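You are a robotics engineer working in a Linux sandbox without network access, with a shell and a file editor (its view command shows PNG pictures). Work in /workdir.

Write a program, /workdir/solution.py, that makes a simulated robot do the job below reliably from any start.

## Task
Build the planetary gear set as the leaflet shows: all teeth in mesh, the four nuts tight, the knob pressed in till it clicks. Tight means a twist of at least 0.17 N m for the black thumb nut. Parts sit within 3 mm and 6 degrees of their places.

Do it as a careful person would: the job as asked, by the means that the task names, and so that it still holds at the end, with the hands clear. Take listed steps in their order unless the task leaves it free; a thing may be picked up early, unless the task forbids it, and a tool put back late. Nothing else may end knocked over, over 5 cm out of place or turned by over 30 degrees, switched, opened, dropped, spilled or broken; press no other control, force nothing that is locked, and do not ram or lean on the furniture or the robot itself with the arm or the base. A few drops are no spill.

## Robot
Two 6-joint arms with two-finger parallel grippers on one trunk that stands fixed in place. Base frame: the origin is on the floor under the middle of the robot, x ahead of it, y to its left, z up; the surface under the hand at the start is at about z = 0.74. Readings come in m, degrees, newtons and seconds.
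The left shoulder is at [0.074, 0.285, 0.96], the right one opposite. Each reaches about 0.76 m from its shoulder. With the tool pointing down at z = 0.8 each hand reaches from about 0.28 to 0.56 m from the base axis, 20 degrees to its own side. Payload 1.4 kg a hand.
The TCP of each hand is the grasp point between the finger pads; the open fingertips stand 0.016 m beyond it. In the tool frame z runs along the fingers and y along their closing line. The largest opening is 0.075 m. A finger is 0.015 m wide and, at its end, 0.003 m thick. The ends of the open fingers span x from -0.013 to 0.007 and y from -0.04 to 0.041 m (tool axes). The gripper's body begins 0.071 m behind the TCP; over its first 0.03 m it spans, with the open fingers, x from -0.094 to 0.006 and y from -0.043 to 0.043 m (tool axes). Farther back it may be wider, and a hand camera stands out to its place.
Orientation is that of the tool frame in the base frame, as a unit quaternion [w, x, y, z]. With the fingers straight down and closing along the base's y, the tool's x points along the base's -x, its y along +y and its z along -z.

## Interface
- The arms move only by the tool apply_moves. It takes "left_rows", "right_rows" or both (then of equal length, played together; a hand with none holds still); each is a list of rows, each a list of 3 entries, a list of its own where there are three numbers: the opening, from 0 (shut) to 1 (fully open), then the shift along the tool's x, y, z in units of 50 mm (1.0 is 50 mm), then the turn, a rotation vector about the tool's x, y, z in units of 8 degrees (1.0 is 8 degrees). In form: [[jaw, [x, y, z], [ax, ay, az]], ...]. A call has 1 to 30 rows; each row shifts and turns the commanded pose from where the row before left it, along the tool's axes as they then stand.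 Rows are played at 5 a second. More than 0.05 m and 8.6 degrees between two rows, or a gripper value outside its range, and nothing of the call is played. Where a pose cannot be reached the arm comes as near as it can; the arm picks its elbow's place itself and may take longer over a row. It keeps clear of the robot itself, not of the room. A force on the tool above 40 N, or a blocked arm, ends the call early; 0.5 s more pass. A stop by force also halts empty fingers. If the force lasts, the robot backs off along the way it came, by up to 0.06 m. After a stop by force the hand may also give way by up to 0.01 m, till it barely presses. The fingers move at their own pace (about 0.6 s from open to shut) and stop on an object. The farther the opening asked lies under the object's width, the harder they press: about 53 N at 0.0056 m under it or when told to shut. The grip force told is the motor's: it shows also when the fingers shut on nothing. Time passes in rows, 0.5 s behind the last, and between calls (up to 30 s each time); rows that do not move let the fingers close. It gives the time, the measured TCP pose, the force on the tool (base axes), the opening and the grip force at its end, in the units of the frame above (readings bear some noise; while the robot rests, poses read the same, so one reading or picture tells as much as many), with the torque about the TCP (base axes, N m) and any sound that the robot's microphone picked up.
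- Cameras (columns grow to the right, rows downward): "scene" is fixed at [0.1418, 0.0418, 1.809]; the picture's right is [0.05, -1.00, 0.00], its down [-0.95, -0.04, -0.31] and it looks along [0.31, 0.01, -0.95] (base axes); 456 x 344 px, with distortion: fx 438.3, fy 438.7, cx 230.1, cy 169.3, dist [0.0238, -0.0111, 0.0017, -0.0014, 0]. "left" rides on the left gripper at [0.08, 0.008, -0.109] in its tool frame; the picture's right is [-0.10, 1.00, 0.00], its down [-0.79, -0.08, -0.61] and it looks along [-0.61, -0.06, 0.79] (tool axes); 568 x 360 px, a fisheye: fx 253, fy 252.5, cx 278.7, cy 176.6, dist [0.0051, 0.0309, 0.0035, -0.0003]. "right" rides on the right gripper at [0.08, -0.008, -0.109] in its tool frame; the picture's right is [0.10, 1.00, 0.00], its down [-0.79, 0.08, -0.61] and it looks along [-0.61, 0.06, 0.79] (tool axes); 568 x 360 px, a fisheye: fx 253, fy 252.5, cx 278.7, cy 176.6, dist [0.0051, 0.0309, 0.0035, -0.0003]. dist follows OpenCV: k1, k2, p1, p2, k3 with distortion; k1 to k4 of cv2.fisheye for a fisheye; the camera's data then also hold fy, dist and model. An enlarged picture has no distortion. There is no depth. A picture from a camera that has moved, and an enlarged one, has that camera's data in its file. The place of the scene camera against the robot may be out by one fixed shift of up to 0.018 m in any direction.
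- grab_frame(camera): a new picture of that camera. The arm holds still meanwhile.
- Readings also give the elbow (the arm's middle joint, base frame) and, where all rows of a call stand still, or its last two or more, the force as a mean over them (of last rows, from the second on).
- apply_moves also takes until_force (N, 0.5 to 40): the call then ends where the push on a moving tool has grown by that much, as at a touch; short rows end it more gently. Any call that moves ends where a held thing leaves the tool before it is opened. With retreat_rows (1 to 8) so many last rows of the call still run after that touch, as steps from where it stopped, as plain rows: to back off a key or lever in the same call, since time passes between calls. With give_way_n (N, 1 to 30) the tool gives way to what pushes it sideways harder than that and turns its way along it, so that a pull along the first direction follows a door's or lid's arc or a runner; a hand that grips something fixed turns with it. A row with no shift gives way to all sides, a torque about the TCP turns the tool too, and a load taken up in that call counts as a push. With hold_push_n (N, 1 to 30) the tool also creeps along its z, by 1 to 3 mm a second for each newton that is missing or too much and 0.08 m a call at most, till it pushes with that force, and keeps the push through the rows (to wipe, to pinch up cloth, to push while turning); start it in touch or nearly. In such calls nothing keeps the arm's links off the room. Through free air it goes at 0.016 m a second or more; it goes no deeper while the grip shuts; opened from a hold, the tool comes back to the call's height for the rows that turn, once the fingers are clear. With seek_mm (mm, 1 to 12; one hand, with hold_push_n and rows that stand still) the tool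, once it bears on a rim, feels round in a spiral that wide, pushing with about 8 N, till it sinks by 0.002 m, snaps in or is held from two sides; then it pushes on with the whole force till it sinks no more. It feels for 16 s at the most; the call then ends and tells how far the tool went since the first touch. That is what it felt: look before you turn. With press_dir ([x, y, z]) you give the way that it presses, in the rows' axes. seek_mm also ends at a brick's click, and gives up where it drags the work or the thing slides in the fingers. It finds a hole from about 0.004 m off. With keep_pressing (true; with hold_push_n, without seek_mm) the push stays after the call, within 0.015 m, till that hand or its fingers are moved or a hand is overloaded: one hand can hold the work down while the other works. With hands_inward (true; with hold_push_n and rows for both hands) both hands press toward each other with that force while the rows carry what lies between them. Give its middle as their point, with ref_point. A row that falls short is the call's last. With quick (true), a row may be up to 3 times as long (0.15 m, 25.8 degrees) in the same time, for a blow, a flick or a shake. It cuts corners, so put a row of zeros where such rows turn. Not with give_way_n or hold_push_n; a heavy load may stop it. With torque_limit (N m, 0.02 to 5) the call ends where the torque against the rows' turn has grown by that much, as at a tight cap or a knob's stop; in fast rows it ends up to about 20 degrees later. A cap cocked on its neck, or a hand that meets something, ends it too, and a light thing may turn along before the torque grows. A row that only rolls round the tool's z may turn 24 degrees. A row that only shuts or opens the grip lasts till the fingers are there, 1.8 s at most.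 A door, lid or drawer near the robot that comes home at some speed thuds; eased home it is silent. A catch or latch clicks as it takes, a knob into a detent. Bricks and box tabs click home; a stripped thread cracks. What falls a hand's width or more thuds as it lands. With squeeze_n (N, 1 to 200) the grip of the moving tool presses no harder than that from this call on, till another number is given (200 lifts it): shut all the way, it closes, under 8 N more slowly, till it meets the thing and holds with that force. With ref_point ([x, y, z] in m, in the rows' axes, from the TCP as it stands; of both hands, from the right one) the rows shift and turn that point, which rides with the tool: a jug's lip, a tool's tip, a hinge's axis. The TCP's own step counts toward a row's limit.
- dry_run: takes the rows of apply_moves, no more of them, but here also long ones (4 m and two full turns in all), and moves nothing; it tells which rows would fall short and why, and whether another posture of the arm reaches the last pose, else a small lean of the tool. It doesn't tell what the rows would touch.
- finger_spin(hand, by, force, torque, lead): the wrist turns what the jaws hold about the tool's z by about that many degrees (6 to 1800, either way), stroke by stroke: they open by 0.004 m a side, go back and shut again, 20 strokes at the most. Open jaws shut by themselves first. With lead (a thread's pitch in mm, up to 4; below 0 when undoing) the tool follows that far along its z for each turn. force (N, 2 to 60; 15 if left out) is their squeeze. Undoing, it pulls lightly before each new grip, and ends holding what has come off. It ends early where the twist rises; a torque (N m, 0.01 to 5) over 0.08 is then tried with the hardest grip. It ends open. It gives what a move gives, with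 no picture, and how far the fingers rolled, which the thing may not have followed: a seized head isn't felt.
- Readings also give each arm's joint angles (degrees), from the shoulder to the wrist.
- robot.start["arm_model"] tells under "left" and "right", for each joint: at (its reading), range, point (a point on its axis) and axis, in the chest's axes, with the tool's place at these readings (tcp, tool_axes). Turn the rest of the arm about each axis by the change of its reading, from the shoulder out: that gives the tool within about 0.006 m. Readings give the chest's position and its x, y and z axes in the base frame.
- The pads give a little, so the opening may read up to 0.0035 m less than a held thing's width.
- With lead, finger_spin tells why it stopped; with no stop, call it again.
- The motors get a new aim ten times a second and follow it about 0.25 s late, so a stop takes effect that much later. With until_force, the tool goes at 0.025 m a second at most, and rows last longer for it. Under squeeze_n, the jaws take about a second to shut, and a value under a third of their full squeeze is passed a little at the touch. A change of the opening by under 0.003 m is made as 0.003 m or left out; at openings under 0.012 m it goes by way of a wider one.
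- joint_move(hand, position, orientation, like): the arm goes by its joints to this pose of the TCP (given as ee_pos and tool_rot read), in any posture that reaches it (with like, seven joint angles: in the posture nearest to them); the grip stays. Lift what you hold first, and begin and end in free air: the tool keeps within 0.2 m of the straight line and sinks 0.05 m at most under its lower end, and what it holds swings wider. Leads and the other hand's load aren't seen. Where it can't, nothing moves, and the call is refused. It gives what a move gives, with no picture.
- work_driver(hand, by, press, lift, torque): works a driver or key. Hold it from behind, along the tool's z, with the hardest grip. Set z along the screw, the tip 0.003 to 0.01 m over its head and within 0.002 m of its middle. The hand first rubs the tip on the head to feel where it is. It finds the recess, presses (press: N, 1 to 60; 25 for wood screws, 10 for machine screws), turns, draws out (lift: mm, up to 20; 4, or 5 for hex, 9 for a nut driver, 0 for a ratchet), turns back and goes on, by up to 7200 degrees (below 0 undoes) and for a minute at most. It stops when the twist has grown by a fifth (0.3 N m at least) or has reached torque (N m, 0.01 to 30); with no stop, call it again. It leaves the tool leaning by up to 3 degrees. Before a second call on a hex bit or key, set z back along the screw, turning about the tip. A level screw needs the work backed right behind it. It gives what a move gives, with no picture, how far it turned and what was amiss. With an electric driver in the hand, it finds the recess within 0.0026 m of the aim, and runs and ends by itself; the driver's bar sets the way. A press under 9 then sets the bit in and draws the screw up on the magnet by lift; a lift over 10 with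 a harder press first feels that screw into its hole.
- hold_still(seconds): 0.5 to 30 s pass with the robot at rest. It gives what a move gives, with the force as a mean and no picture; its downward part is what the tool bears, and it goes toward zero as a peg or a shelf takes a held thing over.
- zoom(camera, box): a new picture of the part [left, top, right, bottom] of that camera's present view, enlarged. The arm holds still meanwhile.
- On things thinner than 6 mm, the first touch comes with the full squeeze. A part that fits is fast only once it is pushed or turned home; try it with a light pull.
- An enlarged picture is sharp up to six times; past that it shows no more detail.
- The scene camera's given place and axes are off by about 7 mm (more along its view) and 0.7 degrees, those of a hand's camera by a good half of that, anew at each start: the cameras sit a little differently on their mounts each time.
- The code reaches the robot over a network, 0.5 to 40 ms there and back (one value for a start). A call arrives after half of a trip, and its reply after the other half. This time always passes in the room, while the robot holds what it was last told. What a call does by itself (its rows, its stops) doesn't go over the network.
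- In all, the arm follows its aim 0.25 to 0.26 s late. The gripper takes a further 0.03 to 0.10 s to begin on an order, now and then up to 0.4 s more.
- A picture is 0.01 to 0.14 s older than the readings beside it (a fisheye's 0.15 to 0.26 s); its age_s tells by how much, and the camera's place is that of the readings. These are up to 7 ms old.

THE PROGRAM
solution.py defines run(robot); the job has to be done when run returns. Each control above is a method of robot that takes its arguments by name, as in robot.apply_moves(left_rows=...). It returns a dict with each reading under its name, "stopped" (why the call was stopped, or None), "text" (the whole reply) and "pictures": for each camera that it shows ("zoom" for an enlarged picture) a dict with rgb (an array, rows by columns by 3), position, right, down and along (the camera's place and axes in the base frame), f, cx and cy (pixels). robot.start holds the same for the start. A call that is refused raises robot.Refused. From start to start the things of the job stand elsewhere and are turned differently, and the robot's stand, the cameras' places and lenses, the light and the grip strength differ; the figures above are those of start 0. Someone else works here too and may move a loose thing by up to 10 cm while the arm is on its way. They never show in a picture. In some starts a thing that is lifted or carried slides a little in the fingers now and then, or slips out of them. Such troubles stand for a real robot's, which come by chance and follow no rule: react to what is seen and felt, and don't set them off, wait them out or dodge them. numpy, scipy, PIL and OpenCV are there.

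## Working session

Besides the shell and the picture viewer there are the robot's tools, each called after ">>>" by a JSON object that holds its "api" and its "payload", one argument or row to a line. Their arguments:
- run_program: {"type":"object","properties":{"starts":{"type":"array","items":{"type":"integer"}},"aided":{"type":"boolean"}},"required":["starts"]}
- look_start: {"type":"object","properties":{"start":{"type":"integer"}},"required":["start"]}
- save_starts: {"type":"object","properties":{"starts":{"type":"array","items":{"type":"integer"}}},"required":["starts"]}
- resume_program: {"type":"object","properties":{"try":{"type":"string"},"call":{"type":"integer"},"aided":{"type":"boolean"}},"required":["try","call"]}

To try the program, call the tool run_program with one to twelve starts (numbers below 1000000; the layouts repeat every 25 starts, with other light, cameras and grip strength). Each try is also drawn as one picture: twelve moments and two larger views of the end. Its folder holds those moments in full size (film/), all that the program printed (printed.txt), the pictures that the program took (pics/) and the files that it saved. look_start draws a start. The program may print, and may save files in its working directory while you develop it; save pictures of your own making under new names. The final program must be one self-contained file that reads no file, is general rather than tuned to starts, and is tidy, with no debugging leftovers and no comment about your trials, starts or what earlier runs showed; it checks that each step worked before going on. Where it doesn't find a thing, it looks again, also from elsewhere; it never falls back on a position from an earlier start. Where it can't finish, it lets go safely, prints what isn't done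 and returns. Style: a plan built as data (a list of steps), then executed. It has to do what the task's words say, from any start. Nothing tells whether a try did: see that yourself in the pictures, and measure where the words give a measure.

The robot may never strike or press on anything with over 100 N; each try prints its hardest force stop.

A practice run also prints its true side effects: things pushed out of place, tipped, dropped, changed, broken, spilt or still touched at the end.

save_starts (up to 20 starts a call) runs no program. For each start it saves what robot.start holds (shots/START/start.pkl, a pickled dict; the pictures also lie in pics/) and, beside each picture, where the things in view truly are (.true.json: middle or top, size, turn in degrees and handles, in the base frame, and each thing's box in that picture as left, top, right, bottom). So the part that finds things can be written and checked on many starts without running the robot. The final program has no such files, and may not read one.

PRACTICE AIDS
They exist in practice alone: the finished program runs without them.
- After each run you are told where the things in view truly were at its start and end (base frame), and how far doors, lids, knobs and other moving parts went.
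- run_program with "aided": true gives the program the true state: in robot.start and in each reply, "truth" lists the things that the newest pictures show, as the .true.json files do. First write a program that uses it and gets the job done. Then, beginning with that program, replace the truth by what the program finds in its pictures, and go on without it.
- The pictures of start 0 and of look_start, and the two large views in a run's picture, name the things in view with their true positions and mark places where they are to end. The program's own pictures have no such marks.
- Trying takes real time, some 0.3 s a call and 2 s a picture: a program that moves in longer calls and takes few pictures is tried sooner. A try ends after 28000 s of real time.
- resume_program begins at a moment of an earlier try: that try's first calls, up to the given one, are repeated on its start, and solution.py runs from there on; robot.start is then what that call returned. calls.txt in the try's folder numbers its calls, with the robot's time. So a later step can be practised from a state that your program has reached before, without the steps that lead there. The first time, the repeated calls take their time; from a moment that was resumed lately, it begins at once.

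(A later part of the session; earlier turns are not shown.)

>>> {"api": "run_program", "payload": {
  "starts": [25,27,29,32,36,38,39,40,43,47,48,49],
  "aided": true
}}

```text
start 25: the program ran to its end; ended at 1937 s after 870 calls; force stops 0; side effects: none; picture: runs/034_start25/film.png
truly, at the start (base frame, m): gear base middle [0.513, -0.01, 0.769], turned -9.0 degrees; ring gear middle [0.421, 0.398, 0.754], turned -142.0 degrees; sun gear middle [0.508, 0.168, 0.758], turned 133.0 degrees; cross bridge middle [0.527, 0.249, 0.751], turned 91.0 degrees; brass bushing middle [0.497, -0.128, 0.759], turned 106.0 degrees; planet gear middle [0.555, -0.162, 0.758], turned -90.0 degrees; brass bushing middle [0.598, -0.144, 0.753], turned 33.0 degrees; planet gear middle [0.582, -0.223, 0.758], turned -21.0 degrees; brass bushing middle [0.524, -0.392, 0.759], turned -174.0 degrees; planet gear middle [0.586, -0.298, 0.758], turned -154.0 degrees; brass bushing middle [0.479, -0.219, 0.759], turned 120.0 degrees; planet gear middle [0.569, -0.369, 0.758], turned 11.0 degrees; black thumb nut middle [0.459, -0.157, 0.753], turned 65.0 degrees; black thumb nut middle [0.444, -0.276, 0.753], turned 93.0 degrees; black thumb nut middle [0.497, -0.271, 0.753], turned -51.0 degrees; black thumb nut middle [0.48, -0.429, 0.75], turned 123.0 degrees
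truly, at the end (base frame, m): gear base middle [0.308, -0.009, 0.769], turned -60.0 degrees; ring gear middle [0.307, -0.01, 0.762], turned 154.0 degrees; sun gear middle [0.308, -0.01, 0.766], turned 134.0 degrees; cross bridge middle [0.308, -0.01, 0.785], turned 29.0 degrees; planet gear middle [0.317, 0.025, 0.766], turned 30.0 degrees; brass bushing middle [0.342, -0.019, 0.767], turned 14.0 degrees; planet gear middle [0.342, -0.019, 0.766], turned 120.0 degrees; planet gear middle [0.298, -0.044, 0.766], turned -1.0 degrees; planet gear middle [0.273, 0.0, 0.766], turned 149.0 degrees; black thumb nut middle [0.273, 0.0, 0.797], turned 129.0 degrees; black thumb nut middle [0.317, 0.025, 0.797], turned 153.0 degrees; black thumb nut middle [0.298, -0.044, 0.797], turned 13.0 degrees; black thumb nut middle [0.343, -0.019, 0.797], turned 131.0 degrees; drive knob middle [0.308, -0.01, 0.796], turned 48.0 degrees; ring gear board middle [0.487, 0.303, 0.748], turned -87.0 degrees; planet gear board middle [0.492, -0.277, 0.747], turned -88.0 degrees
left []
calls 871 wall 4362 cpu 231

start 27: the program ran to its end; ended at 1971 s after 934 calls; force stops 0; side effects: none; picture: runs/034_start27/film.png
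truly, at the start (base frame, m): gear base middle [0.484, 0.109, 0.769], turned -88.0 degrees; ring gear middle [0.481, 0.494, 0.754], turned -33.0 degrees; sun gear middle [0.439, 0.279, 0.758], turned 105.0 degrees; cross bridge middle [0.575, 0.303, 0.751], turned -154.0 degrees; brass bushing middle [0.431, -0.111, 0.759], turned 156.0 degrees; planet gear middle [0.532, -0.021, 0.758], turned -1.0 degrees; brass bushing middle [0.492, -0.305, 0.759], turned -74.0 degrees; planet gear middle [0.512, -0.1, 0.758], turned -78.0 degrees; brass bushing middle [0.428, -0.158, 0.759], turned -79.0 degrees; planet gear middle [0.555, -0.206, 0.758], turned -68.0 degrees; brass bushing middle [0.491, -0.278, 0.759], turned -90.0 degrees; planet gear middle [0.545, -0.311, 0.758], turned 118.0 degrees; black thumb nut middle [0.565, -0.07, 0.753], turned -143.0 degrees; black thumb nut middle [0.434, -0.041, 0.753], turned -70.0 degrees; black thumb nut middle [0.442, -0.231, 0.753], turned -145.0 degrees; black thumb nut middle [0.451, -0.284, 0.753], turned 86.0 degrees
truly, at the end (base frame, m): gear base middle [0.304, 0.006, 0.769], turned -133.0 degrees; ring gear middle [0.304, 0.006, 0.762], turned -111.0 degrees; sun gear middle [0.305, 0.006, 0.766], turned 10.0 degrees; cross bridge middle [0.304, 0.006, 0.785], turned 137.0 degrees; planet gear middle [0.303, 0.042, 0.766], turned -49.0 degrees; planet gear middle [0.34, 0.007, 0.766], turned -81.0 degrees; planet gear middle [0.306, -0.03, 0.766], turned -141.0 degrees; planet gear middle [0.268, 0.005, 0.766], turned 69.0 degrees; black thumb nut middle [0.306, -0.03, 0.797], turned -146.0 degrees; black thumb nut middle [0.34, 0.007, 0.797], turned -87.0 degrees; black thumb nut middle [0.303, 0.042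, 0.797], turned -122.0 degrees; black thumb nut middle [0.268, 0.005, 0.797], turned 142.0 degrees; drive knob middle [0.305, 0.006, 0.796], turned 99.0 degrees; orange t-shirt middle [0.511, -0.472, 0.776], its own corners (two of the hem, then the upper outer ends) [[0.515, -0.551, 0.745], [0.507, -0.479, 0.745], [0.609, -0.423, 0.745], [0.434, -0.527, 0.745]], the middle of its top edge [0.533, -0.388, 0.749], 21% lying open; ring gear board middle [0.508, 0.367, 0.748], turned -88.0 degrees; laundry bin middle [0.52, -0.475, 0.782], turned 0.0 degrees
Trying again, as the nut is not home.
left []
calls 935 wall 4345 cpu 358

start 29: the program ran to its end; ended at 1799 s after 869 calls; force stops 0; side effects: none; picture: runs/034_start29/film.png
truly, at the start (base frame, m): gear base middle [0.54, 0.092, 0.769], turned -84.0 degrees; ring gear middle [0.47, 0.506, 0.754], turned -116.0 degrees; sun gear middle [0.404, 0.278, 0.758], turned -93.0 degrees; cross bridge middle [0.493, 0.34, 0.751], turned 134.0 degrees; brass bushing middle [0.392, -0.321, 0.753], turned 104.0 degrees; planet gear middle [0.538, -0.038, 0.758], turned 42.0 degrees; brass bushing middle [0.498, -0.111, 0.759], turned 6.0 degrees; planet gear middle [0.564, -0.143, 0.758], turned -8.0 degrees; brass bushing middle [0.526, -0.188, 0.759], turned -122.0 degrees; planet gear middle [0.584, -0.207, 0.758], turned 122.0 degrees; brass bushing middle [0.459, -0.032, 0.759], turned -45.0 degrees; planet gear middle [0.516, -0.278, 0.758], turned -44.0 degrees; black thumb nut middle [0.459, -0.081, 0.753], turned 43.0 degrees; black thumb nut middle [0.433, -0.134, 0.753], turned -90.0 degrees; black thumb nut middle [0.449, -0.329, 0.748], turned -53.0 degrees; black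 thumb nut middle [0.447, -0.25, 0.753], turned 115.0 degrees
truly, at the end (base frame, m): gear base middle [0.292, -0.008, 0.769], turned -32.0 degrees; ring gear middle [0.291, -0.007, 0.762], turned -157.0 degrees; sun gear middle [0.292, -0.007, 0.766], turned -170.0 degrees; cross bridge middle [0.291, -0.007, 0.785], turned 58.0 degrees; planet gear middle [0.284, 0.028, 0.766], turned -121.0 degrees; planet gear middle [0.256, -0.015, 0.766], turned 119.0 degrees; planet gear middle [0.299, -0.042, 0.766], turned -152.0 degrees; planet gear middle [0.326, 0.0, 0.766], turned -1.0 degrees; black thumb nut middle [0.256, -0.015, 0.797], turned 90.0 degrees; black thumb nut middle [0.327, 0.0, 0.797], turned -73.0 degrees; black thumb nut middle [0.299, -0.043, 0.797], turned -70.0 degrees; black thumb nut middle [0.284, 0.028, 0.797], turned 171.0 degrees; drive knob middle [0.292, -0.007, 0.796], turned 23.0 degrees; ring gear board middle [0.479, 0.359, 0.748], turned -86.0 degrees; orange t-shirt middle [0.511, -0.472, 0.776], its own corners (two of the hem, then the upper outer ends) [[0.515, -0.551, 0.745], [0.507, -0.479, 0.745], [0.609, -0.423, 0.745], [0.434, -0.527, 0.745]], the middle of its top edge [0.533, -0.388, 0.749], 21% lying open; laundry bin middle [0.52, -0.475, 0.782], turned 0.0 degrees
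Trying again, as the hand did not get to the knob.
Trying again, as the hand did not get to the knob.
left []
calls 870 wall 3620 cpu 273

start 32: the program ran to its end; ended at 1642 s after 783 calls; force stops 0; side effects: none; picture: runs/034_start32/film.png
truly, at the start (base frame, m): gear base middle [0.543, 0.102, 0.769], turned -84.0 degrees; ring gear middle [0.501, 0.522, 0.753], turned 114.0 degrees; sun gear middle [0.404, 0.23, 0.758], turned 123.0 degrees; cross bridge middle [0.558, 0.304, 0.751], turned -86.0 degrees; brass bushing middle [0.516, -0.091, 0.759], turned 35.0 degrees; planet gear middle [0.563, -0.039, 0.758], turned -179.0 degrees; brass bushing middle [0.491, -0.013, 0.753], turned -146.0 degrees; planet gear middle [0.559, -0.147, 0.758], turned -82.0 degrees; brass bushing middle [0.478, -0.325, 0.759], turned 111.0 degrees; planet gear middle [0.555, -0.219, 0.758], turned -71.0 degrees; brass bushing middle [0.488, -0.287, 0.759], turned -93.0 degrees; planet gear middle [0.568, -0.318, 0.758], turned -104.0 degrees; black thumb nut middle [0.443, -0.1, 0.753], turned -31.0 degrees; black thumb nut middle [0.437, -0.14, 0.753], turned -93.0 degrees; black thumb nut middle [0.436, -0.047, 0.753], turned 129.0 degrees; black thumb nut middle [0.429, -0.252, 0.753], turned -94.0 degrees
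truly, at the end (base frame, m): gear base middle [0.304, -0.004, 0.769], turned -53.0 degrees; ring gear middle [0.304, -0.004, 0.762], turned 4.0 degrees; sun gear middle [0.304, -0.004, 0.766], turned 51.0 degrees; cross bridge middle [0.303, -0.004, 0.785], turned -143.0 degrees; planet gear middle [0.308, 0.031, 0.766], turned -80.0 degrees; planet gear middle [0.339, -0.008, 0.766], turned -20.0 degrees; planet gear middle [0.299, -0.04, 0.766], turned 10.0 degrees; planet gear middle [0.268, 0.001, 0.766], turned -110.0 degrees; black thumb nut middle [0.339, -0.009, 0.797], turned 19.0 degrees; black thumb nut middle [0.299, -0.04, 0.797], turned -46.0 degrees; black thumb nut middle [0.268, 0.0, 0.797], turned 156.0 degrees; black thumb nut middle [0.308, 0.031, 0.797], turned -42.0 degrees; drive knob middle [0.304, -0.004, 0.796], turned 85.0 degrees; orange t-shirt middle [0.511, -0.473, 0.776], its own corners (two of the hem, then the upper outer ends) [[0.515, -0.552, 0.745], [0.507, -0.48, 0.745], [0.609, -0.423, 0.745], [0.434, -0.528, 0.745]], the middle of its top edge [0.533, -0.389, 0.749], 20% lying open; ring gear board middle [0.492, 0.364, 0.748], turned -89.0 degrees; laundry bin middle [0.52, -0.476, 0.782], turned 0.0 degrees
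left []
calls 784 wall 3170 cpu 249

start 36: the program ran to its end; ended at 1707 s after 835 calls; force stops 0; side effects: none; picture: runs/034_start36/film.png
truly, at the start (base frame, m): gear base middle [0.506, 0.098, 0.769], turned -90.0 degrees; ring gear middle [0.547, 0.517, 0.753], turned -150.0 degrees; sun gear middle [0.447, 0.211, 0.756], turned 92.0 degrees; cross bridge middle [0.537, 0.295, 0.751], turned -90.0 degrees; brass bushing middle [0.499, -0.045, 0.759], turned 148.0 degrees; planet gear middle [0.565, -0.049, 0.758], turned 70.0 degrees; brass bushing middle [0.397, -0.015, 0.753], turned 10.0 degrees; planet gear middle [0.485, -0.105, 0.758], turned 167.0 degrees; brass bushing middle [0.484, -0.305, 0.759], turned 150.0 degrees; planet gear middle [0.586, -0.212, 0.757], turned -99.0 degrees; brass bushing middle [0.455, -0.175, 0.759], turned -172.0 degrees; planet gear middle [0.583, -0.291, 0.758], turned -58.0 degrees; black thumb nut middle [0.476, -0.255, 0.753], turned 171.0 degrees; black thumb nut middle [0.429, -0.113, 0.753], turned -114.0 degrees; black thumb nut middle [0.444, -0.324, 0.753], turned -135.0 degrees; black thumb nut middle [0.427, -0.283, 0.753], turned -88.0 degrees
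truly, at the end (base frame, m): gear base middle [0.304, 0.013, 0.769], turned -146.0 degrees; ring gear middle [0.303, 0.013, 0.762], turned -165.0 degrees; sun gear middle [0.304, 0.013, 0.766], turned 91.0 degrees; cross bridge middle [0.303, 0.013, 0.785], turned -145.0 degrees; planet gear middle [0.31, 0.048, 0.767], turned 22.0 degrees; planet gear middle [0.339, 0.006, 0.766], turned -157.0 degrees; planet gear middle [0.297, -0.022, 0.766], turned -8.0 degrees; planet gear middle [0.268, 0.02, 0.766], turned -68.0 degrees; black thumb nut middle [0.268, 0.019, 0.797], turned -119.0 degrees; black thumb nut middle [0.31, 0.048, 0.797], turned -72.0 degrees; black thumb nut middle [0.297, -0.023, 0.797], turned -107.0 degrees; black thumb nut middle [0.339, 0.006, 0.797], turned -71.0 degrees; drive knob middle [0.304, 0.013, 0.796], turned 131.0 degrees; orange t-shirt middle [0.511, -0.474, 0.776], its own corners (two of the hem, then the upper outer ends) [[0.516, -0.553, 0.745], [0.507, -0.481, 0.745], [0.609, -0.424, 0.745], [0.434, -0.529, 0.745]], the middle of its top edge [0.533, -0.39, 0.749], 20% lying open; laundry bin middle [0.52, -0.477, 0.782], turned 0.0 degrees; ring gear board middle [0.495, 0.37, 0.748], turned -90.0 degrees
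left []
calls 836 wall 3435 cpu 276

start 38: the program ran to its end; ended at 1769 s after 829 calls; force stops 0; side effects: none; picture: runs/034_start38/film.png
truly, at the start (base frame, m): gear base middle [0.517, 0.093, 0.769], turned -91.0 degrees; ring gear middle [0.526, 0.442, 0.754], turned -90.0 degrees; sun gear middle [0.504, 0.221, 0.758], turned 174.0 degrees; cross bridge middle [0.563, 0.31, 0.751], turned -77.0 degrees; brass bushing middle [0.564, -0.272, 0.759], turned -113.0 degrees; planet gear middle [0.551, -0.067, 0.758], turned -90.0 degrees; brass bushing middle [0.451, -0.111, 0.759], turned -105.0 degrees; planet gear middle [0.551, -0.139, 0.758], turned -79.0 degrees; brass bushing middle [0.493, -0.011, 0.753], turned -145.0 degrees; planet gear middle [0.568, -0.211, 0.758], turned -179.0 degrees; brass bushing middle [0.527, -0.214, 0.759], turned -124.0 degrees; planet gear middle [0.565, -0.317, 0.758], turned -91.0 degrees; black thumb nut middle [0.462, -0.072, 0.753], turned 77.0 degrees; black thumb nut middle [0.431, -0.19, 0.753], turned 170.0 degrees; black thumb nut middle [0.488, -0.32, 0.753], turned -67.0 degrees; black thumb nut middle [0.441, -0.254, 0.753], turned -61.0 degrees
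truly, at the end (base frame, m): gear base middle [0.292, -0.002, 0.769], turned -106.0 degrees; ring gear middle [0.292, -0.003, 0.762], turned -128.0 degrees; sun gear middle [0.292, -0.002, 0.766], turned -162.0 degrees; cross bridge middle [0.291, -0.003, 0.785], turned -106.0 degrees; planet gear middle [0.275, 0.029, 0.766], turned -95.0 degrees; brass bushing middle [0.275, 0.029, 0.767], turned -20.0 degrees; planet gear middle [0.26, -0.02, 0.766], turned -156.0 degrees; brass bushing middle [0.26, -0.02, 0.767], turned 109.0 degrees; planet gear middle [0.323, 0.015, 0.766], turned -157.0 degrees; planet gear middle [0.309, -0.034, 0.766], turned -6.0 degrees; black thumb nut middle [0.309, -0.034, 0.797], turned 100.0 degrees; black thumb nut middle [0.275, 0.029, 0.797], turned -103.0 degrees; black thumb nut middle [0.324, 0.015, 0.797], turned -45.0 degrees; black thumb nut middle [0.26, -0.02, 0.797], turned 35.0 degrees; drive knob middle [0.292, -0.002, 0.796], turned -112.0 degrees; ring gear board middle [0.495, 0.37, 0.748], turned -90.0 degrees
Trying again, as the knob is not where it was.
Trying again, as the knob is not where it was.
Trying again, as the knob is not where it was.
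Trying again, as the knob is not where it was.
Trying again, as the knob is not where it was.
left []
calls 830 wall 3248 cpu 274

start 39: the program ran to its end; ended at 1541 s after 794 calls; force stops 0; side effects: none; picture: runs/034_start39/film.png
truly, at the start (base frame, m): gear base middle [0.496, 0.119, 0.769], turned -93.0 degrees; ring gear middle [0.486, 0.486, 0.754], turned 11.0 degrees; sun gear middle [0.426, 0.258, 0.758], turned 111.0 degrees; cross bridge middle [0.557, 0.314, 0.751], turned -165.0 degrees; brass bushing middle [0.507, -0.173, 0.759], turned -20.0 degrees; planet gear middle [0.576, -0.05, 0.758], turned -179.0 degrees; brass bushing middle [0.408, -0.011, 0.753], turned 148.0 degrees; planet gear middle [0.555, -0.134, 0.758], turned -79.0 degrees; brass bushing middle [0.537, -0.021, 0.759], turned 3.0 degrees; planet gear middle [0.555, -0.206, 0.758], turned -68.0 degrees; brass bushing middle [0.436, -0.176, 0.759], turned -40.0 degrees; planet gear middle [0.515, -0.311, 0.758], turned -72.0 degrees; black thumb nut middle [0.525, -0.058, 0.753], turned -100.0 degrees; black thumb nut middle [0.44, -0.101, 0.753], turned -163.0 degrees; black thumb nut middle [0.421, -0.237, 0.753], turned -106.0 degrees; black thumb nut middle [0.433, -0.278, 0.753], turned -90.0 degrees
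truly, at the end (base frame, m): gear base middle [0.281, 0.003, 0.769], turned -111.0 degrees; ring gear middle [0.281, 0.003, 0.762], turned -35.0 degrees; sun gear middle [0.281, 0.003, 0.766], turned 52.0 degrees; cross bridge middle [0.281, 0.003, 0.785], turned 158.0 degrees; planet gear middle [0.296, -0.03, 0.766], turned 162.0 degrees; brass bushing middle [0.314, 0.017, 0.767], turned -168.0 degrees; planet gear middle [0.248, -0.012, 0.766], turned 71.0 degrees; brass bushing middle [0.296, -0.03, 0.767], turned 73.0 degrees; planet gear middle [0.266, 0.036, 0.766], turned 42.0 degrees; brass bushing middle [0.267, 0.036, 0.767], turned 43.0 degrees; planet gear middle [0.314, 0.017, 0.766], turned -48.0 degrees; black thumb nut middle [0.296, -0.03, 0.797], turned 30.0 degrees; black thumb nut middle [0.248, -0.011, 0.797], turned -109.0 degrees; black thumb nut middle [0.314, 0.018, 0.797], turned -42.0 degrees; black thumb nut middle [0.267, 0.036, 0.797], turned -39.0 degrees; drive knob middle [0.281, 0.003, 0.796], turned -155.0 degrees
left []
calls 795 wall 3087 cpu 221

start 40: the program ran to its end; ended at 1859 s after 920 calls; force stops 0; side effects: none; picture: runs/034_start40/film.png
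truly, at the start (base frame, m): gear base middle [0.544, 0.14, 0.769], turned -98.0 degrees; ring gear middle [0.509, 0.558, 0.754], turned -136.0 degrees; sun gear middle [0.444, 0.353, 0.757], turned 102.0 degrees; cross bridge middle [0.555, 0.346, 0.751], turned -60.0 degrees; brass bushing middle [0.514, 0.027, 0.759], turned 39.0 degrees; planet gear middle [0.585, 0.012, 0.758], turned -104.0 degrees; brass bushing middle [0.544, -0.267, 0.759], turned 98.0 degrees; planet gear middle [0.605, -0.084, 0.758], turned -79.0 degrees; brass bushing middle [0.635, -0.037, 0.759], turned -64.0 degrees; planet gear middle [0.605, -0.156, 0.758], turned -68.0 degrees; brass bushing middle [0.549, -0.187, 0.759], turned -62.0 degrees; planet gear middle [0.605, -0.228, 0.758], turned -57.0 degrees; black thumb nut middle [0.534, -0.124, 0.753], turned 173.0 degrees; black thumb nut middle [0.467, -0.279, 0.748], turned -8.0 degrees; black thumb nut middle [0.498, -0.184, 0.753], turned -159.0 degrees; black thumb nut middle [0.472, -0.137, 0.753], turned 155.0 degrees
truly, at the end (base frame, m): gear base middle [0.293, 0.037, 0.769], turned -147.0 degrees; ring gear middle [0.293, 0.037, 0.762], turned 87.0 degrees; sun gear middle [0.293, 0.037, 0.766], turned 21.0 degrees; cross bridge middle [0.293, 0.038, 0.785], turned -147.0 degrees; planet gear middle [0.328, 0.03, 0.766], turned -61.0 degrees; planet gear middle [0.258, 0.044, 0.766], turned 2.0 degrees; planet gear middle [0.285, 0.002, 0.766], turned 62.0 degrees; planet gear middle [0.3, 0.072, 0.766], turned 0.0 degrees; black thumb nut middle [0.286, 0.002, 0.797], turned 142.0 degrees; black thumb nut middle [0.301, 0.072, 0.797], turned -15.0 degrees; black thumb nut middle [0.258, 0.045, 0.797],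 turned -104.0 degrees; black thumb nut middle [0.328, 0.03, 0.797], turned -167.0 degrees; drive knob middle [0.293, 0.037, 0.796], turned 57.0 degrees; orange t-shirt middle [0.561, -0.422, 0.776], its own corners (two of the hem, then the upper outer ends) [[0.566, -0.501, 0.745], [0.557, -0.429, 0.745], [0.659, -0.372, 0.745], [0.484, -0.477, 0.745]], the middle of its top edge [0.584, -0.338, 0.749], 21% lying open; laundry bin middle [0.57, -0.425, 0.782], turned 0.0 degrees; ring gear board middle [0.545, 0.42, 0.748], turned -90.0 degrees
Trying again, as the hand did not get to the planet.
Trying again, as the planet is not where it was.
left []
calls 921 wall 3600 cpu 268

start 43: the program ran to its end; ended at 2015 s after 898 calls; force stops 0; side effects: none; picture: runs/034_start43/film.png
truly, at the start (base frame, m): gear base middle [0.551, 0.039, 0.769], turned 4.0 degrees; ring gear middle [0.423, 0.403, 0.754], turned 3.0 degrees; sun gear middle [0.451, 0.174, 0.758], turned -98.0 degrees; cross bridge middle [0.571, 0.249, 0.751], turned 50.0 degrees; brass bushing middle [0.518, -0.367, 0.759], turned -59.0 degrees; planet gear middle [0.555, -0.112, 0.758], turned -90.0 degrees; brass bushing middle [0.584, -0.063, 0.753], turned 138.0 degrees; planet gear middle [0.581, -0.178, 0.758], turned -119.0 degrees; brass bushing middle [0.497, -0.149, 0.759], turned 68.0 degrees; planet gear middle [0.555, -0.256, 0.758], turned -68.0 degrees; brass bushing middle [0.507, -0.096, 0.759], turned -117.0 degrees; planet gear middle [0.595, -0.347, 0.757], turned 136.0 degrees; black thumb nut middle [0.471, -0.109, 0.753], turned -163.0 degrees; black thumb nut middle [0.507, -0.318, 0.753], turned 153.0 degrees; black thumb nut middle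 [0.433, -0.256, 0.753], turned -90.0 degrees; black thumb nut middle [0.463, -0.332, 0.753], turned 1.0 degrees
truly, at the end (base frame, m): gear base middle [0.307, 0.002, 0.769], turned -61.0 degrees; ring gear middle [0.306, 0.002, 0.762], turned -70.0 degrees; sun gear middle [0.307, 0.003, 0.766], turned -95.0 degrees; cross bridge middle [0.306, 0.002, 0.785], turned -61.0 degrees; planet gear middle [0.272, 0.012, 0.766], turned -132.0 degrees; planet gear middle [0.297, -0.032, 0.766], turned -133.0 degrees; planet gear middle [0.316, 0.037, 0.766], turned -12.0 degrees; brass bushing middle [0.296, -0.032, 0.767], turned -61.0 degrees; planet gear middle [0.341, -0.007, 0.766], turned -133.0 degrees; black thumb nut middle [0.297, -0.032, 0.797], turned -139.0 degrees; black thumb nut middle [0.341, -0.008, 0.797], turned -144.0 degrees; black thumb nut middle [0.317, 0.037, 0.797], turned -16.0 degrees; black thumb nut middle [0.272, 0.012, 0.797], turned 73.0 degrees; drive knob middle [0.307, 0.003, 0.796], turned 157.0 degrees; ring gear board middle [0.495, 0.32, 0.748], turned -90.0 degrees; orange t-shirt middle [0.51, -0.525, 0.776], its own corners (two of the hem, then the upper outer ends) [[0.515, -0.604, 0.745], [0.507, -0.532, 0.745], [0.609, -0.476, 0.745], [0.434, -0.58, 0.745]], the middle of its top edge [0.533, -0.441, 0.749], 20% lying open
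Trying again, as the planet has left the fingers.
left []
calls 899 wall 4438 cpu 253

start 47: the program ran to its end; ended at 1744 s after 848 calls; force stops 0; side effects: none; picture: runs/034_start47/film.png
truly, at the start (base frame, m): gear base middle [0.515, 0.119, 0.769], turned -92.0 degrees; ring gear middle [0.442, 0.446, 0.754], turned 102.0 degrees; sun gear middle [0.443, 0.263, 0.758], turned -90.0 degrees; cross bridge middle [0.578, 0.318, 0.751], turned -176.0 degrees; brass bushing middle [0.54, -0.289, 0.759], turned 60.0 degrees; planet gear middle [0.423, -0.01, 0.756], turned -164.0 degrees; brass bushing middle [0.492, -0.101, 0.759], turned 115.0 degrees; planet gear middle [0.589, -0.035, 0.758], turned -169.0 degrees; brass bushing middle [0.491, -0.292, 0.759], turned 106.0 degrees; planet gear middle [0.555, -0.206, 0.758], turned -68.0 degrees; brass bushing middle [0.456, -0.166, 0.759], turned -80.0 degrees; planet gear middle [0.584, -0.275, 0.758], turned -95.0 degrees; black thumb nut middle [0.447, -0.114, 0.753], turned -130.0 degrees; black thumb nut middle [0.52, -0.01, 0.748], turned 130.0 degrees; black thumb nut middle [0.442, -0.233, 0.753], turned 131.0 degrees; black thumb nut middle [0.421, -0.181, 0.753], turned 118.0 degrees
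truly, at the end (base frame, m): gear base middle [0.313, 0.013, 0.769], turned -151.0 degrees; ring gear middle [0.312, 0.013, 0.762], turned 29.0 degrees; sun gear middle [0.313, 0.013, 0.766], turned -124.0 degrees; cross bridge middle [0.312, 0.013, 0.785], turned -152.0 degrees; brass bushing middle [0.347, 0.003, 0.767], turned 41.0 degrees; planet gear middle [0.323, 0.047, 0.766], turned -133.0 degrees; brass bushing middle [0.278, 0.023, 0.767], turned 77.0 degrees; planet gear middle [0.347, 0.002, 0.766], turned -105.0 degrees; brass bushing middle [0.303, -0.021, 0.767], turned 140.0 degrees; planet gear middle [0.278, 0.023, 0.766], turned -73.0 degrees; brass bushing middle [0.323, 0.048, 0.767], turned -25.0 degrees; planet gear middle [0.302, -0.021, 0.766], turned -104.0 degrees; black thumb nut middle [0.303, -0.021, 0.797], turned -86.0 degrees; black thumb nut middle [0.347, 0.003, 0.797], turned 79.0 degrees; black thumb nut middle [0.278, 0.023, 0.797], turned -179.0 degrees; black thumb nut middle [0.323, 0.048, 0.797], turned 168.0 degrees
left []
calls 849 wall 3911 cpu 239

start 48: the program ran to its end; ended at 2305 s after 1353 calls; force stops 0; side effects: none; picture: runs/034_start48/film.png
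truly, at the start (base frame, m): gear base middle [0.5, 0.05, 0.769], turned -90.0 degrees; ring gear middle [0.587, 0.457, 0.753], turned 177.0 degrees; sun gear middle [0.44, 0.188, 0.758], turned -128.0 degrees; cross bridge middle [0.555, 0.301, 0.751], turned 58.0 degrees; brass bushing middle [0.474, -0.19, 0.759], turned -102.0 degrees; planet gear middle [0.441, -0.076, 0.757], turned 75.0 degrees; brass bushing middle [0.476, -0.379, 0.759], turned 148.0 degrees; planet gear middle [0.558, -0.191, 0.758], turned -76.0 degrees; brass bushing middle [0.502, -0.098, 0.759], turned 42.0 degrees; planet gear middle [0.577, -0.251, 0.758], turned -1.0 degrees; brass bushing middle [0.441, -0.356, 0.759], turned 146.0 degrees; planet gear middle [0.54, -0.316, 0.758], turned 80.0 degrees; black thumb nut middle [0.46, -0.27, 0.753], turned 92.0 degrees; black thumb nut middle [0.598, -0.11, 0.748], turned 48.0 degrees; black thumb nut middle [0.481, -0.339, 0.753], turned 140.0 degrees; black thumb nut middle [0.592, -0.061, 0.747], turned -163.0 degrees
truly, at the end (base frame, m): gear base middle [0.299, -0.006, 0.769], turned -129.0 degrees; ring gear middle [0.299, -0.007, 0.762], turned -158.0 degrees; sun gear middle [0.44, 0.188, 0.758], turned -128.0 degrees; cross bridge middle [0.555, 0.301, 0.751], turned 58.0 degrees; brass bushing middle [0.295, 0.03, 0.767], turned -20.0 degrees; planet gear middle [0.334, -0.001, 0.766], turned 154.0 degrees; planet gear middle [0.263, -0.009, 0.774], turned -167.0 degrees; brass bushing middle [0.303, -0.042, 0.767], turned 50.0 degrees; planet gear middle [0.293, -0.183, 0.752], turned 151.0 degrees; planet gear middle [0.295, 0.029, 0.766], turned 100.0 degrees; black thumb nut middle [0.46, -0.27, 0.753],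 turned 92.0 degrees; black thumb nut middle [0.598, -0.11, 0.748], turned 48.0 degrees; black thumb nut middle [0.481, -0.339, 0.753], turned 140.0 degrees; black thumb nut middle [0.592, -0.061, 0.747], turned -163.0 degrees; drive knob middle [0.469, 0.434, 0.758], turned 111.0 degrees; ring gear board middle [0.511, 0.324, 0.748], turned -97.0 degrees
Trying again, as the planet is not in its place.
Trying again, as there is no good grip on the planet.
Trying again, as there is no good grip on the planet.
Trying again, as there is no good grip on the planet.
Trying again, as there is no good grip on the planet.
Trying again, as there is no good grip on the planet.
Trying again, as there is no good grip on the planet.
Trying again, as there is no good grip on the planet.
Trying again, as there is no good grip on the planet.
Trying again, as there is no good grip on the planet.
left ['planet', 'planet', 'sun', 'bridge', 'nut', 'nut', 'nut', 'nut', 'knob']
calls 1354 wall 3675 cpu 489

start 49: the program ran to its end; ended at 2302 s after 1079 calls; force stops 0; side effects: none; picture: runs/034_start49/film.png
truly, at the start (base frame, m): gear base middle [0.551, 0.061, 0.769], turned -4.0 degrees; ring gear middle [0.617, 0.417, 0.754], turned -98.0 degrees; sun gear middle [0.476, 0.383, 0.758], turned 3.0 degrees; cross bridge middle [0.51, 0.261, 0.751], turned -135.0 degrees; brass bushing middle [0.48, -0.139, 0.759], turned 146.0 degrees; planet gear middle [0.611, -0.08, 0.758], turned -20.0 degrees; brass bushing middle [0.528, -0.128, 0.759], turned 80.0 degrees; planet gear middle [0.643, -0.201, 0.756], turned -45.0 degrees; brass bushing middle [0.512, -0.256, 0.759], turned -85.0 degrees; planet gear middle [0.525, -0.336, 0.758], turned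 111.0 degrees; brass bushing middle [0.448, -0.379, 0.753], turned 71.0 degrees; planet gear middle [0.617, -0.346, 0.758], turned -107.0 degrees; black thumb nut middle [0.477, -0.065, 0.753], turned 7.0 degrees; black thumb nut middle [0.475, -0.173, 0.753], turned -90.0 degrees; black thumb nut middle [0.505, -0.211, 0.753], turned -83.0 degrees; black thumb nut middle [0.582, -0.231, 0.753], turned -139.0 degrees
truly, at the end (base frame, m): gear base middle [0.298, 0.017, 0.769], turned 2.0 degrees; ring gear middle [0.297, 0.017, 0.762], turned 116.0 degrees; sun gear middle [0.298, 0.017, 0.766], turned -73.0 degrees; cross bridge middle [0.298, 0.017, 0.785], turned -179.0 degrees; planet gear middle [0.272, 0.042, 0.766], turned 1.0 degrees; planet gear middle [0.273, -0.009, 0.766], turned 91.0 degrees; planet gear middle [0.322, 0.043, 0.766], turned -178.0 degrees; planet gear middle [0.324, -0.007, 0.766], turned -179.0 degrees; black thumb nut middle [0.272, 0.042, 0.797], turned 43.0 degrees; black thumb nut middle [0.323, 0.043, 0.797], turned -48.0 degrees; black thumb nut middle [0.273, -0.009, 0.797], turned -26.0 degrees; black thumb nut middle [0.324, -0.008, 0.797], turned -174.0 degrees; drive knob middle [0.34, 0.147, 0.752], turned 44.0 degrees; orange t-shirt middle [0.561, -0.527, 0.776], its own corners (two of the hem, then the upper outer ends) [[0.567, -0.606, 0.745], [0.557, -0.534, 0.745], [0.658, -0.476, 0.745], [0.485, -0.583, 0.745]], the middle of its top edge [0.582, -0.442, 0.749], 20% lying open; planet gear board middle [0.537, -0.211, 0.747], turned -90.0 degrees; ring gear board middle [0.534, 0.342, 0.748], turned -88.0 degrees
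Trying again, as the hand did not get to the ring.
Trying again, as the base is not where it was.
Trying again, as the hand did not get to the planet.
Trying again, as the planet was not gripped.
Trying again, as the planet was not gripped.
Trying again, as the knob has left the fingers.
Trying again, as the arm was stopped on its way.
Trying again, as the arm was stopped on its way.
Trying again, as the arm was stopped on its way.
Trying again, as the arm was stopped on its way.
Trying again, as the arm was stopped on its way.
Trying again, as the arm was stopped on its way.
Trying again, as the arm was stopped on its way.
Trying again, as the arm was stopped on its way.
Trying again, as the arm was stopped on its way.
left ['knob']
calls 1080 wall 4122 cpu 350
```

```bash
cd /workdir; for s in 48 49 27 29 38 40 43; do echo == $s; grep -E "TROUBLE" runs/034_start$s/notes.txt | cut -c1-150 | head -9; done; cat dev/show.py
```

```text
== 48
328 TROUBLE the planet is not in its place ri(0,1,z14) bu(0,-0,z14) pl(1,-1,z14) bu(-1,-1,z14) pl(0,-1,z21,t1) bu(-0,0,z14) bu(-0,-1,z14) pl(0,1,z14)
423 TROUBLE there is no good grip on the planet ri(0,1,z14) bu(0,-0,z14) pl(1,-1,z14) bu(-1,-1,z14) pl(0,-1,z21,t1) bu(-0,0,z14) bu(-0,-1,z14) pl(0,1,
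538 TROUBLE there is no good grip on the planet ri(0,1,z14) bu(0,-0,z14) pl(1,-1,z14) bu(-1,-1,z14) pl(0,-1,z21,t1) bu(-0,0,z14) bu(-0,-1,z14) pl(0,1,
653 TROUBLE there is no good grip on the planet ri(0,1,z14) bu(0,-0,z14) pl(1,-1,z14) bu(-1,-1,z14) pl(0,-1,z21,t1) bu(-0,0,z14) bu(-0,-1,z14) pl(0,1,
769 TROUBLE there is no good grip on the planet ri(0,1,z14) bu(0,-0,z14) pl(1,-1,z14) bu(-1,-1,z14) pl(0,-1,z21,t1) bu(-0,0,z14) bu(-0,-1,z14) pl(0,1,
884 TROUBLE there is no good grip on the planet ri(0,1,z14) bu(0,-0,z14) pl(1,-1,z14) bu(-1,-1,z14) pl(0,-1,z21,t1) bu(-0,0,z14) bu(-0,-1,z14) pl(0,1,
1002 TROUBLE there is no good grip on the planet ri(0,1,z14) bu(0,-0,z14) pl(1,-1,z14) bu(-1,-1,z14) pl(0,-1,z21,t1) bu(-0,0,z14) bu(-0,-1,z14) pl(0,1
1118 TROUBLE there is no good grip on the planet ri(0,1,z14) bu(0,-0,z14) pl(1,-1,z14) bu(-1,-1,z14) pl(0,-1,z21,t1) bu(-0,0,z14) bu(-0,-1,z14) pl(0,1
1233 TROUBLE there is no good grip on the planet ri(0,1,z14) bu(0,-0,z14) pl(1,-1,z14) bu(-1,-1,z14) pl(0,-1,z21,t1) bu(-0,0,z14) bu(-0,-1,z14) pl(0,1
== 49
140 TROUBLE the hand did not get to the ring 
155 TROUBLE the base is not where it was ri(-37,-58,z18,t1)
379 TROUBLE the hand did not get to the planet ri(0,0,z14) bu(0,-0,z14) bu(-0,-1,z14) bu(0,1,z14) pl(-0,-0,z14) bu(1,-0,z14)
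443 TROUBLE the planet was not gripped ri(1,0,z14) bu(1,1,z14) pl(1,1,z14) bu(-0,-1,z14) bu(0,1,z14) pl(1,-0,z14) bu(1,-0,z14)
457 TROUBLE the planet was not gripped ri(1,0,z14) bu(1,1,z14) pl(1,1,z14) bu(-0,-1,z14) bu(0,1,z14) pl(1,-0,z14) bu(1,-0,z14)
959 TROUBLE the knob has left the fingers ri(1,0,z14) su(0,0,z14) br(0,0,z40) bu(-0,-0,z14) pl(-0,-0,z14) bu(0,-1,z14) pl(0,-0,z14) bu(0,-0,z14) pl(1,
988 TROUBLE the arm was stopped on its way ri(1,0,z14) su(0,0,z14) br(0,0,z40) bu(-0,-0,z14) pl(-0,-0,z14) bu(0,-1,z14) pl(0,-0,z14) bu(0,-0,z14) pl(1
998 TROUBLE the arm was stopped on its way ri(1,0,z14) su(0,0,z14) br(0,0,z40) bu(-0,-0,z14) pl(-0,-0,z14) bu(0,-1,z14) pl(0,-0,z14) bu(0,-0,z14) pl(1
1009 TROUBLE the arm was stopped on its way ri(1,0,z14) su(0,0,z14) br(0,0,z40) bu(-0,-0,z14) pl(-0,-0,z14) bu(0,-1,z14) pl(0,-0,z14) bu(0,-0,z14) pl(
== 27
746 TROUBLE the nut is not home ri(0,0,z14) su(0,0,z14) br(0,0,z40) bu(1,0,z14) pl(-0,-0,z14) bu(0,0,z14) pl(1,0,z14) bu(1,1,z14) pl(0,0,z14) bu(-1,-0
== 29
795 TROUBLE the hand did not get to the knob ri(1,-1,z14) bu(1,-1,z14) pl(1,-1,z14) bu(1,-1,z14) pl(1,-1,z14) bu(1,-1,z14) pl(1,-1,z14) bu(1,-1,z14) p
810 TROUBLE the hand did not get to the knob ri(1,-1,z14) bu(1,-1,z14) pl(1,-1,z14) bu(1,-1,z14) pl(1,-1,z14) bu(1,-1,z14) pl(1,-1,z14) bu(1,-1,z14) p
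== 38
734 TROUBLE the knob is not where it was ri(0,1,z14) su(0,1,z14) br(1,1,z40) bu(0,0,z14) pl(-0,0,z14) bu(-0,0,z14) pl(1,1,z14) bu(1,1,z14) pl(0,1,z14)
745 TROUBLE the knob is not where it was ri(0,1,z14) su(0,1,z14) br(1,1,z40) bu(0,0,z14) pl(-0,0,z14) bu(-0,0,z14) pl(1,1,z14) bu(1,1,z14) pl(0,1,z14)
755 TROUBLE the knob is not where it was ri(0,1,z14) su(0,1,z14) br(1,1,z40) bu(0,0,z14) pl(-0,0,z14) bu(-0,0,z14) pl(1,1,z14) bu(1,1,z14) pl(0,1,z14)
766 TROUBLE the knob is not where it was ri(0,1,z14) su(0,1,z14) br(1,1,z40) bu(0,0,z14) pl(-0,0,z14) bu(-0,0,z14) pl(1,1,z14) bu(1,1,z14) pl(0,1,z14)
776 TROUBLE the knob is not where it was ri(0,1,z14) su(0,1,z14) br(1,1,z40) bu(0,0,z14) pl(-0,0,z14) bu(-0,0,z14) pl(1,1,z14) bu(1,1,z14) pl(0,1,z14)
== 40
398 TROUBLE the hand did not get to the planet ri(0,-1,z14) bu(0,-0,z14) pl(-1,-1,z14,t2) bu(0,-1,z14) bu(-0,-0,z14) bu(-0,-1,z14) pl(0,-1,z14)
406 TROUBLE the planet is not where it was ri(0,-1,z14) bu(0,-0,z14) pl(-1,-1,z14,t2) bu(0,-1,z14) bu(-0,-0,z14) bu(-0,-1,z14) pl(0,-1,z14)
== 43
409 TROUBLE the planet has left the fingers ri(0,0,z14) bu(-0,0,z14) pl(-1,-0,z14) bu(-0,1,z14) pl(0,-2,z14) bu(-1,-0,z14) pl(1,1,z14) bu(0,-1,z14)
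"""show.py run first last [regex] : notes of a run, short"""
import sys,glob,re
run=glob.glob(f'/workdir/runs/{sys.argv[1]}')[0]; pat=sys.argv[4] if len(sys.argv)>4 else '.'
for l in open(run+'/notes.txt'):
    if int(sys.argv[2])<=int(l.split()[0])<=int(sys.argv[3]) and re.search(pat,l): print(re.sub(r' +',' ',l.rstrip())[:110 if 'CHECK' not in l and 'TROUBLE' not in l else 75])
```

```bash
cd /workdir && python dev/show.py 034_start48 296 360
```

```text
296 seen planet 0.79 tilt 0.00 [565.8 -182.9 757.6] moved [-0.1 2.1 0.8]
297 settle [-0.9 0.9 -0.5 0.4 0.1 -0.3]
298 grip [-0.6 0.9 1.6 0.4 0.2 -0.3] width 19.90
302 held tight 0.69 free 0.70 [0.1 0.0 0.1 -0.1 0.5 -0.1]
302 held 0.69 [-0.1 -0.2 -2.0 -0.0 0.4 0.0]
303 base 0.69 [1.1 -1.7 -0.4 -0.0 0.2 0.3]
303 miss [2.8 -1.7 -6.1 -0.1 -0.3 0.5] TRUE [2.2 -2.8] foot 68 tilt 1
303 settle [2.8 -1.7 -6.1 -0.1 -0.3 0.5]
304 settle [0.6 1.2 1.5 0.1 -0.4 0.2]
305 settle [-0.1 0.8 0.7 0.1 -0.0 0.1]
306 base 0.72 [-0.3 0.3 -0.8 0.1 0.3 -0.1]
306 miss [-0.3 1.0 0.4 0.2 0.1 -0.0] TRUE [-1.8 0.2] foot 61 tilt 0
307 sink 54.50 turn 0 at 50.54 [0.1 -0.7 -0.1 -0.2 0.0] [-0.4 0.5 0.0]
308 sink 35.50 turn 0 at 38.58 [0.1 -0.3 0.1 -0.3 -0.1] [0.0 -0.8 4.9]
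309 sink 35.50 turn 0 at 38.72 [-0.1 -0.0 0.1 -0.4 -0.0] [-0.6 0.4 0.4]
310 sink 35.50 turn -4 at 37.03 [-0.7 -0.3 0.0 -0.4 -3.6] [0.0 0.9 2.0]
311 sink 35.50 turn 4 at 31.14 [0.4 -1.7 -0.2 0.2 4.1] [-0.9 -0.3 1.9]
312 sink 25.50 turn 0 at 23.02 [-1.1 -0.5 -0.1 0.1 0.4] [-0.3 -0.3 2.6]
313 sink 18 turn 0 at 22.74 [-1.0 -0.4 -0.1 0.1 0.4] [-0.4 -1.5 6.6]
314 sink 18 turn 0 at 23.15 [-0.9 -0.2 -0.1 0.1 0.2] [0.0 -0.6 0.2]
315 sink 18 turn -4 at 22.91 [-0.2 -0.8 -0.0 0.2 -3.5] [0.0 1.1 2.8]
316 sink 18 turn 4 at 22.84 [-0.3 -0.6 -0.1 0.8 4.2] [0.4 1.3 6.3]
317 sink 18 turn -9 at 23.05 [-1.3 0.1 0.0 -0.2 -8.7] [1.0 0.6 3.3]
318 sink 18 turn 9 at 22.97 [-0.3 -0.1 -0.2 0.5 9.1] [0.1 -0.5 4.6]
320 sink 18 turn -15 at 23.00 [-0.6 -0.7 0.1 -0.2 -14.4] [0.4 0.6 1.7]
322 sink 18 turn 15 at 22.85 [-0.8 0.4 -0.1 0.2 14.6] [-0.9 -1.4 4.5]
327 base 0.70 [-0.6 0.6 -0.2 0.0 0.3 -0.3]
328 placed 0.67 [-1.0 -0.7 8.7 -1.0 0.7 0.5]
328 gear 0.67 [-0.4 -1.8 1.6 0.1 -0.2 3.6]
328 gear 0.70 [-1.0 -0.0 0.0 -0.0 -0.1 5.6]
328 gear 0.52 [-0.0 -0.8 -0.0 0.0 0.0 14.7]
328 TROUBLE the planet is not in its place ri(0,1,z14) bu(0,-0,z14) pl(1,-1
334 base 0.76 [0.6 -0.4 0.4 0.1 0.1 -0.1]
334 STEP 7 planet
336 seen planet 0.64 tilt 180.00 [268.0 -4.4 761.8] moved [1.1 0.4 -13.0]
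338 seen planet 0.63 tilt 180.00 [267.9 -4.6 761.4] moved [-0.1 -0.2 -0.4]
340 seen planet 0.86 tilt 0.00 [586.1 -245.2 756.8] moved [8.7 2.7 -0.2]
340 grasp planet right stand lean 15.00 in part 15.00 roll 0.00 open 38.00
343 seen planet 0.86 tilt 0.00 [585.4 -244.2 756.9] moved [-0.7 1.1 0.2]
344 settle [-0.4 1.1 -0.7 -0.2 -0.0 0.1]
345 grip [-0.6 0.8 0.8 -0.1 0.2 0.1] width 19.90
348 held tight 0.88 free 0.87 [0.0 -0.1 0.0 0.3 0.3 0.0]
348 held 0.88 [0.2 -0.3 -1.7 0.5 0.3 -0.0]
351 held tight 0.86 free 0.86 [0.0 -0.0 0.0 0.1 0.1 0.0]
351 held 0.86 [0.0 -0.0 0.1 0.2 0.1 0.1]
352 put planet [319.5 -379.4 740.1] tilt 0.24 lean 15.17 [0.2 1.4 5.7]
357 seen planet 0.77 tilt 0.00 [319.3 -380.2 751.0] moved [-0.2 -0.8 -1.1]
357 grasp planet right stand lean 0.00 in part 0.00 roll 0.00 open 38.00
359 seen planet 0.78 tilt 0.00 [319.4 -380.1 751.3] moved [0.0 0.1 0.3]
360 settle [-0.5 0.2 -1.8 0.0 0.2 0.2]
```

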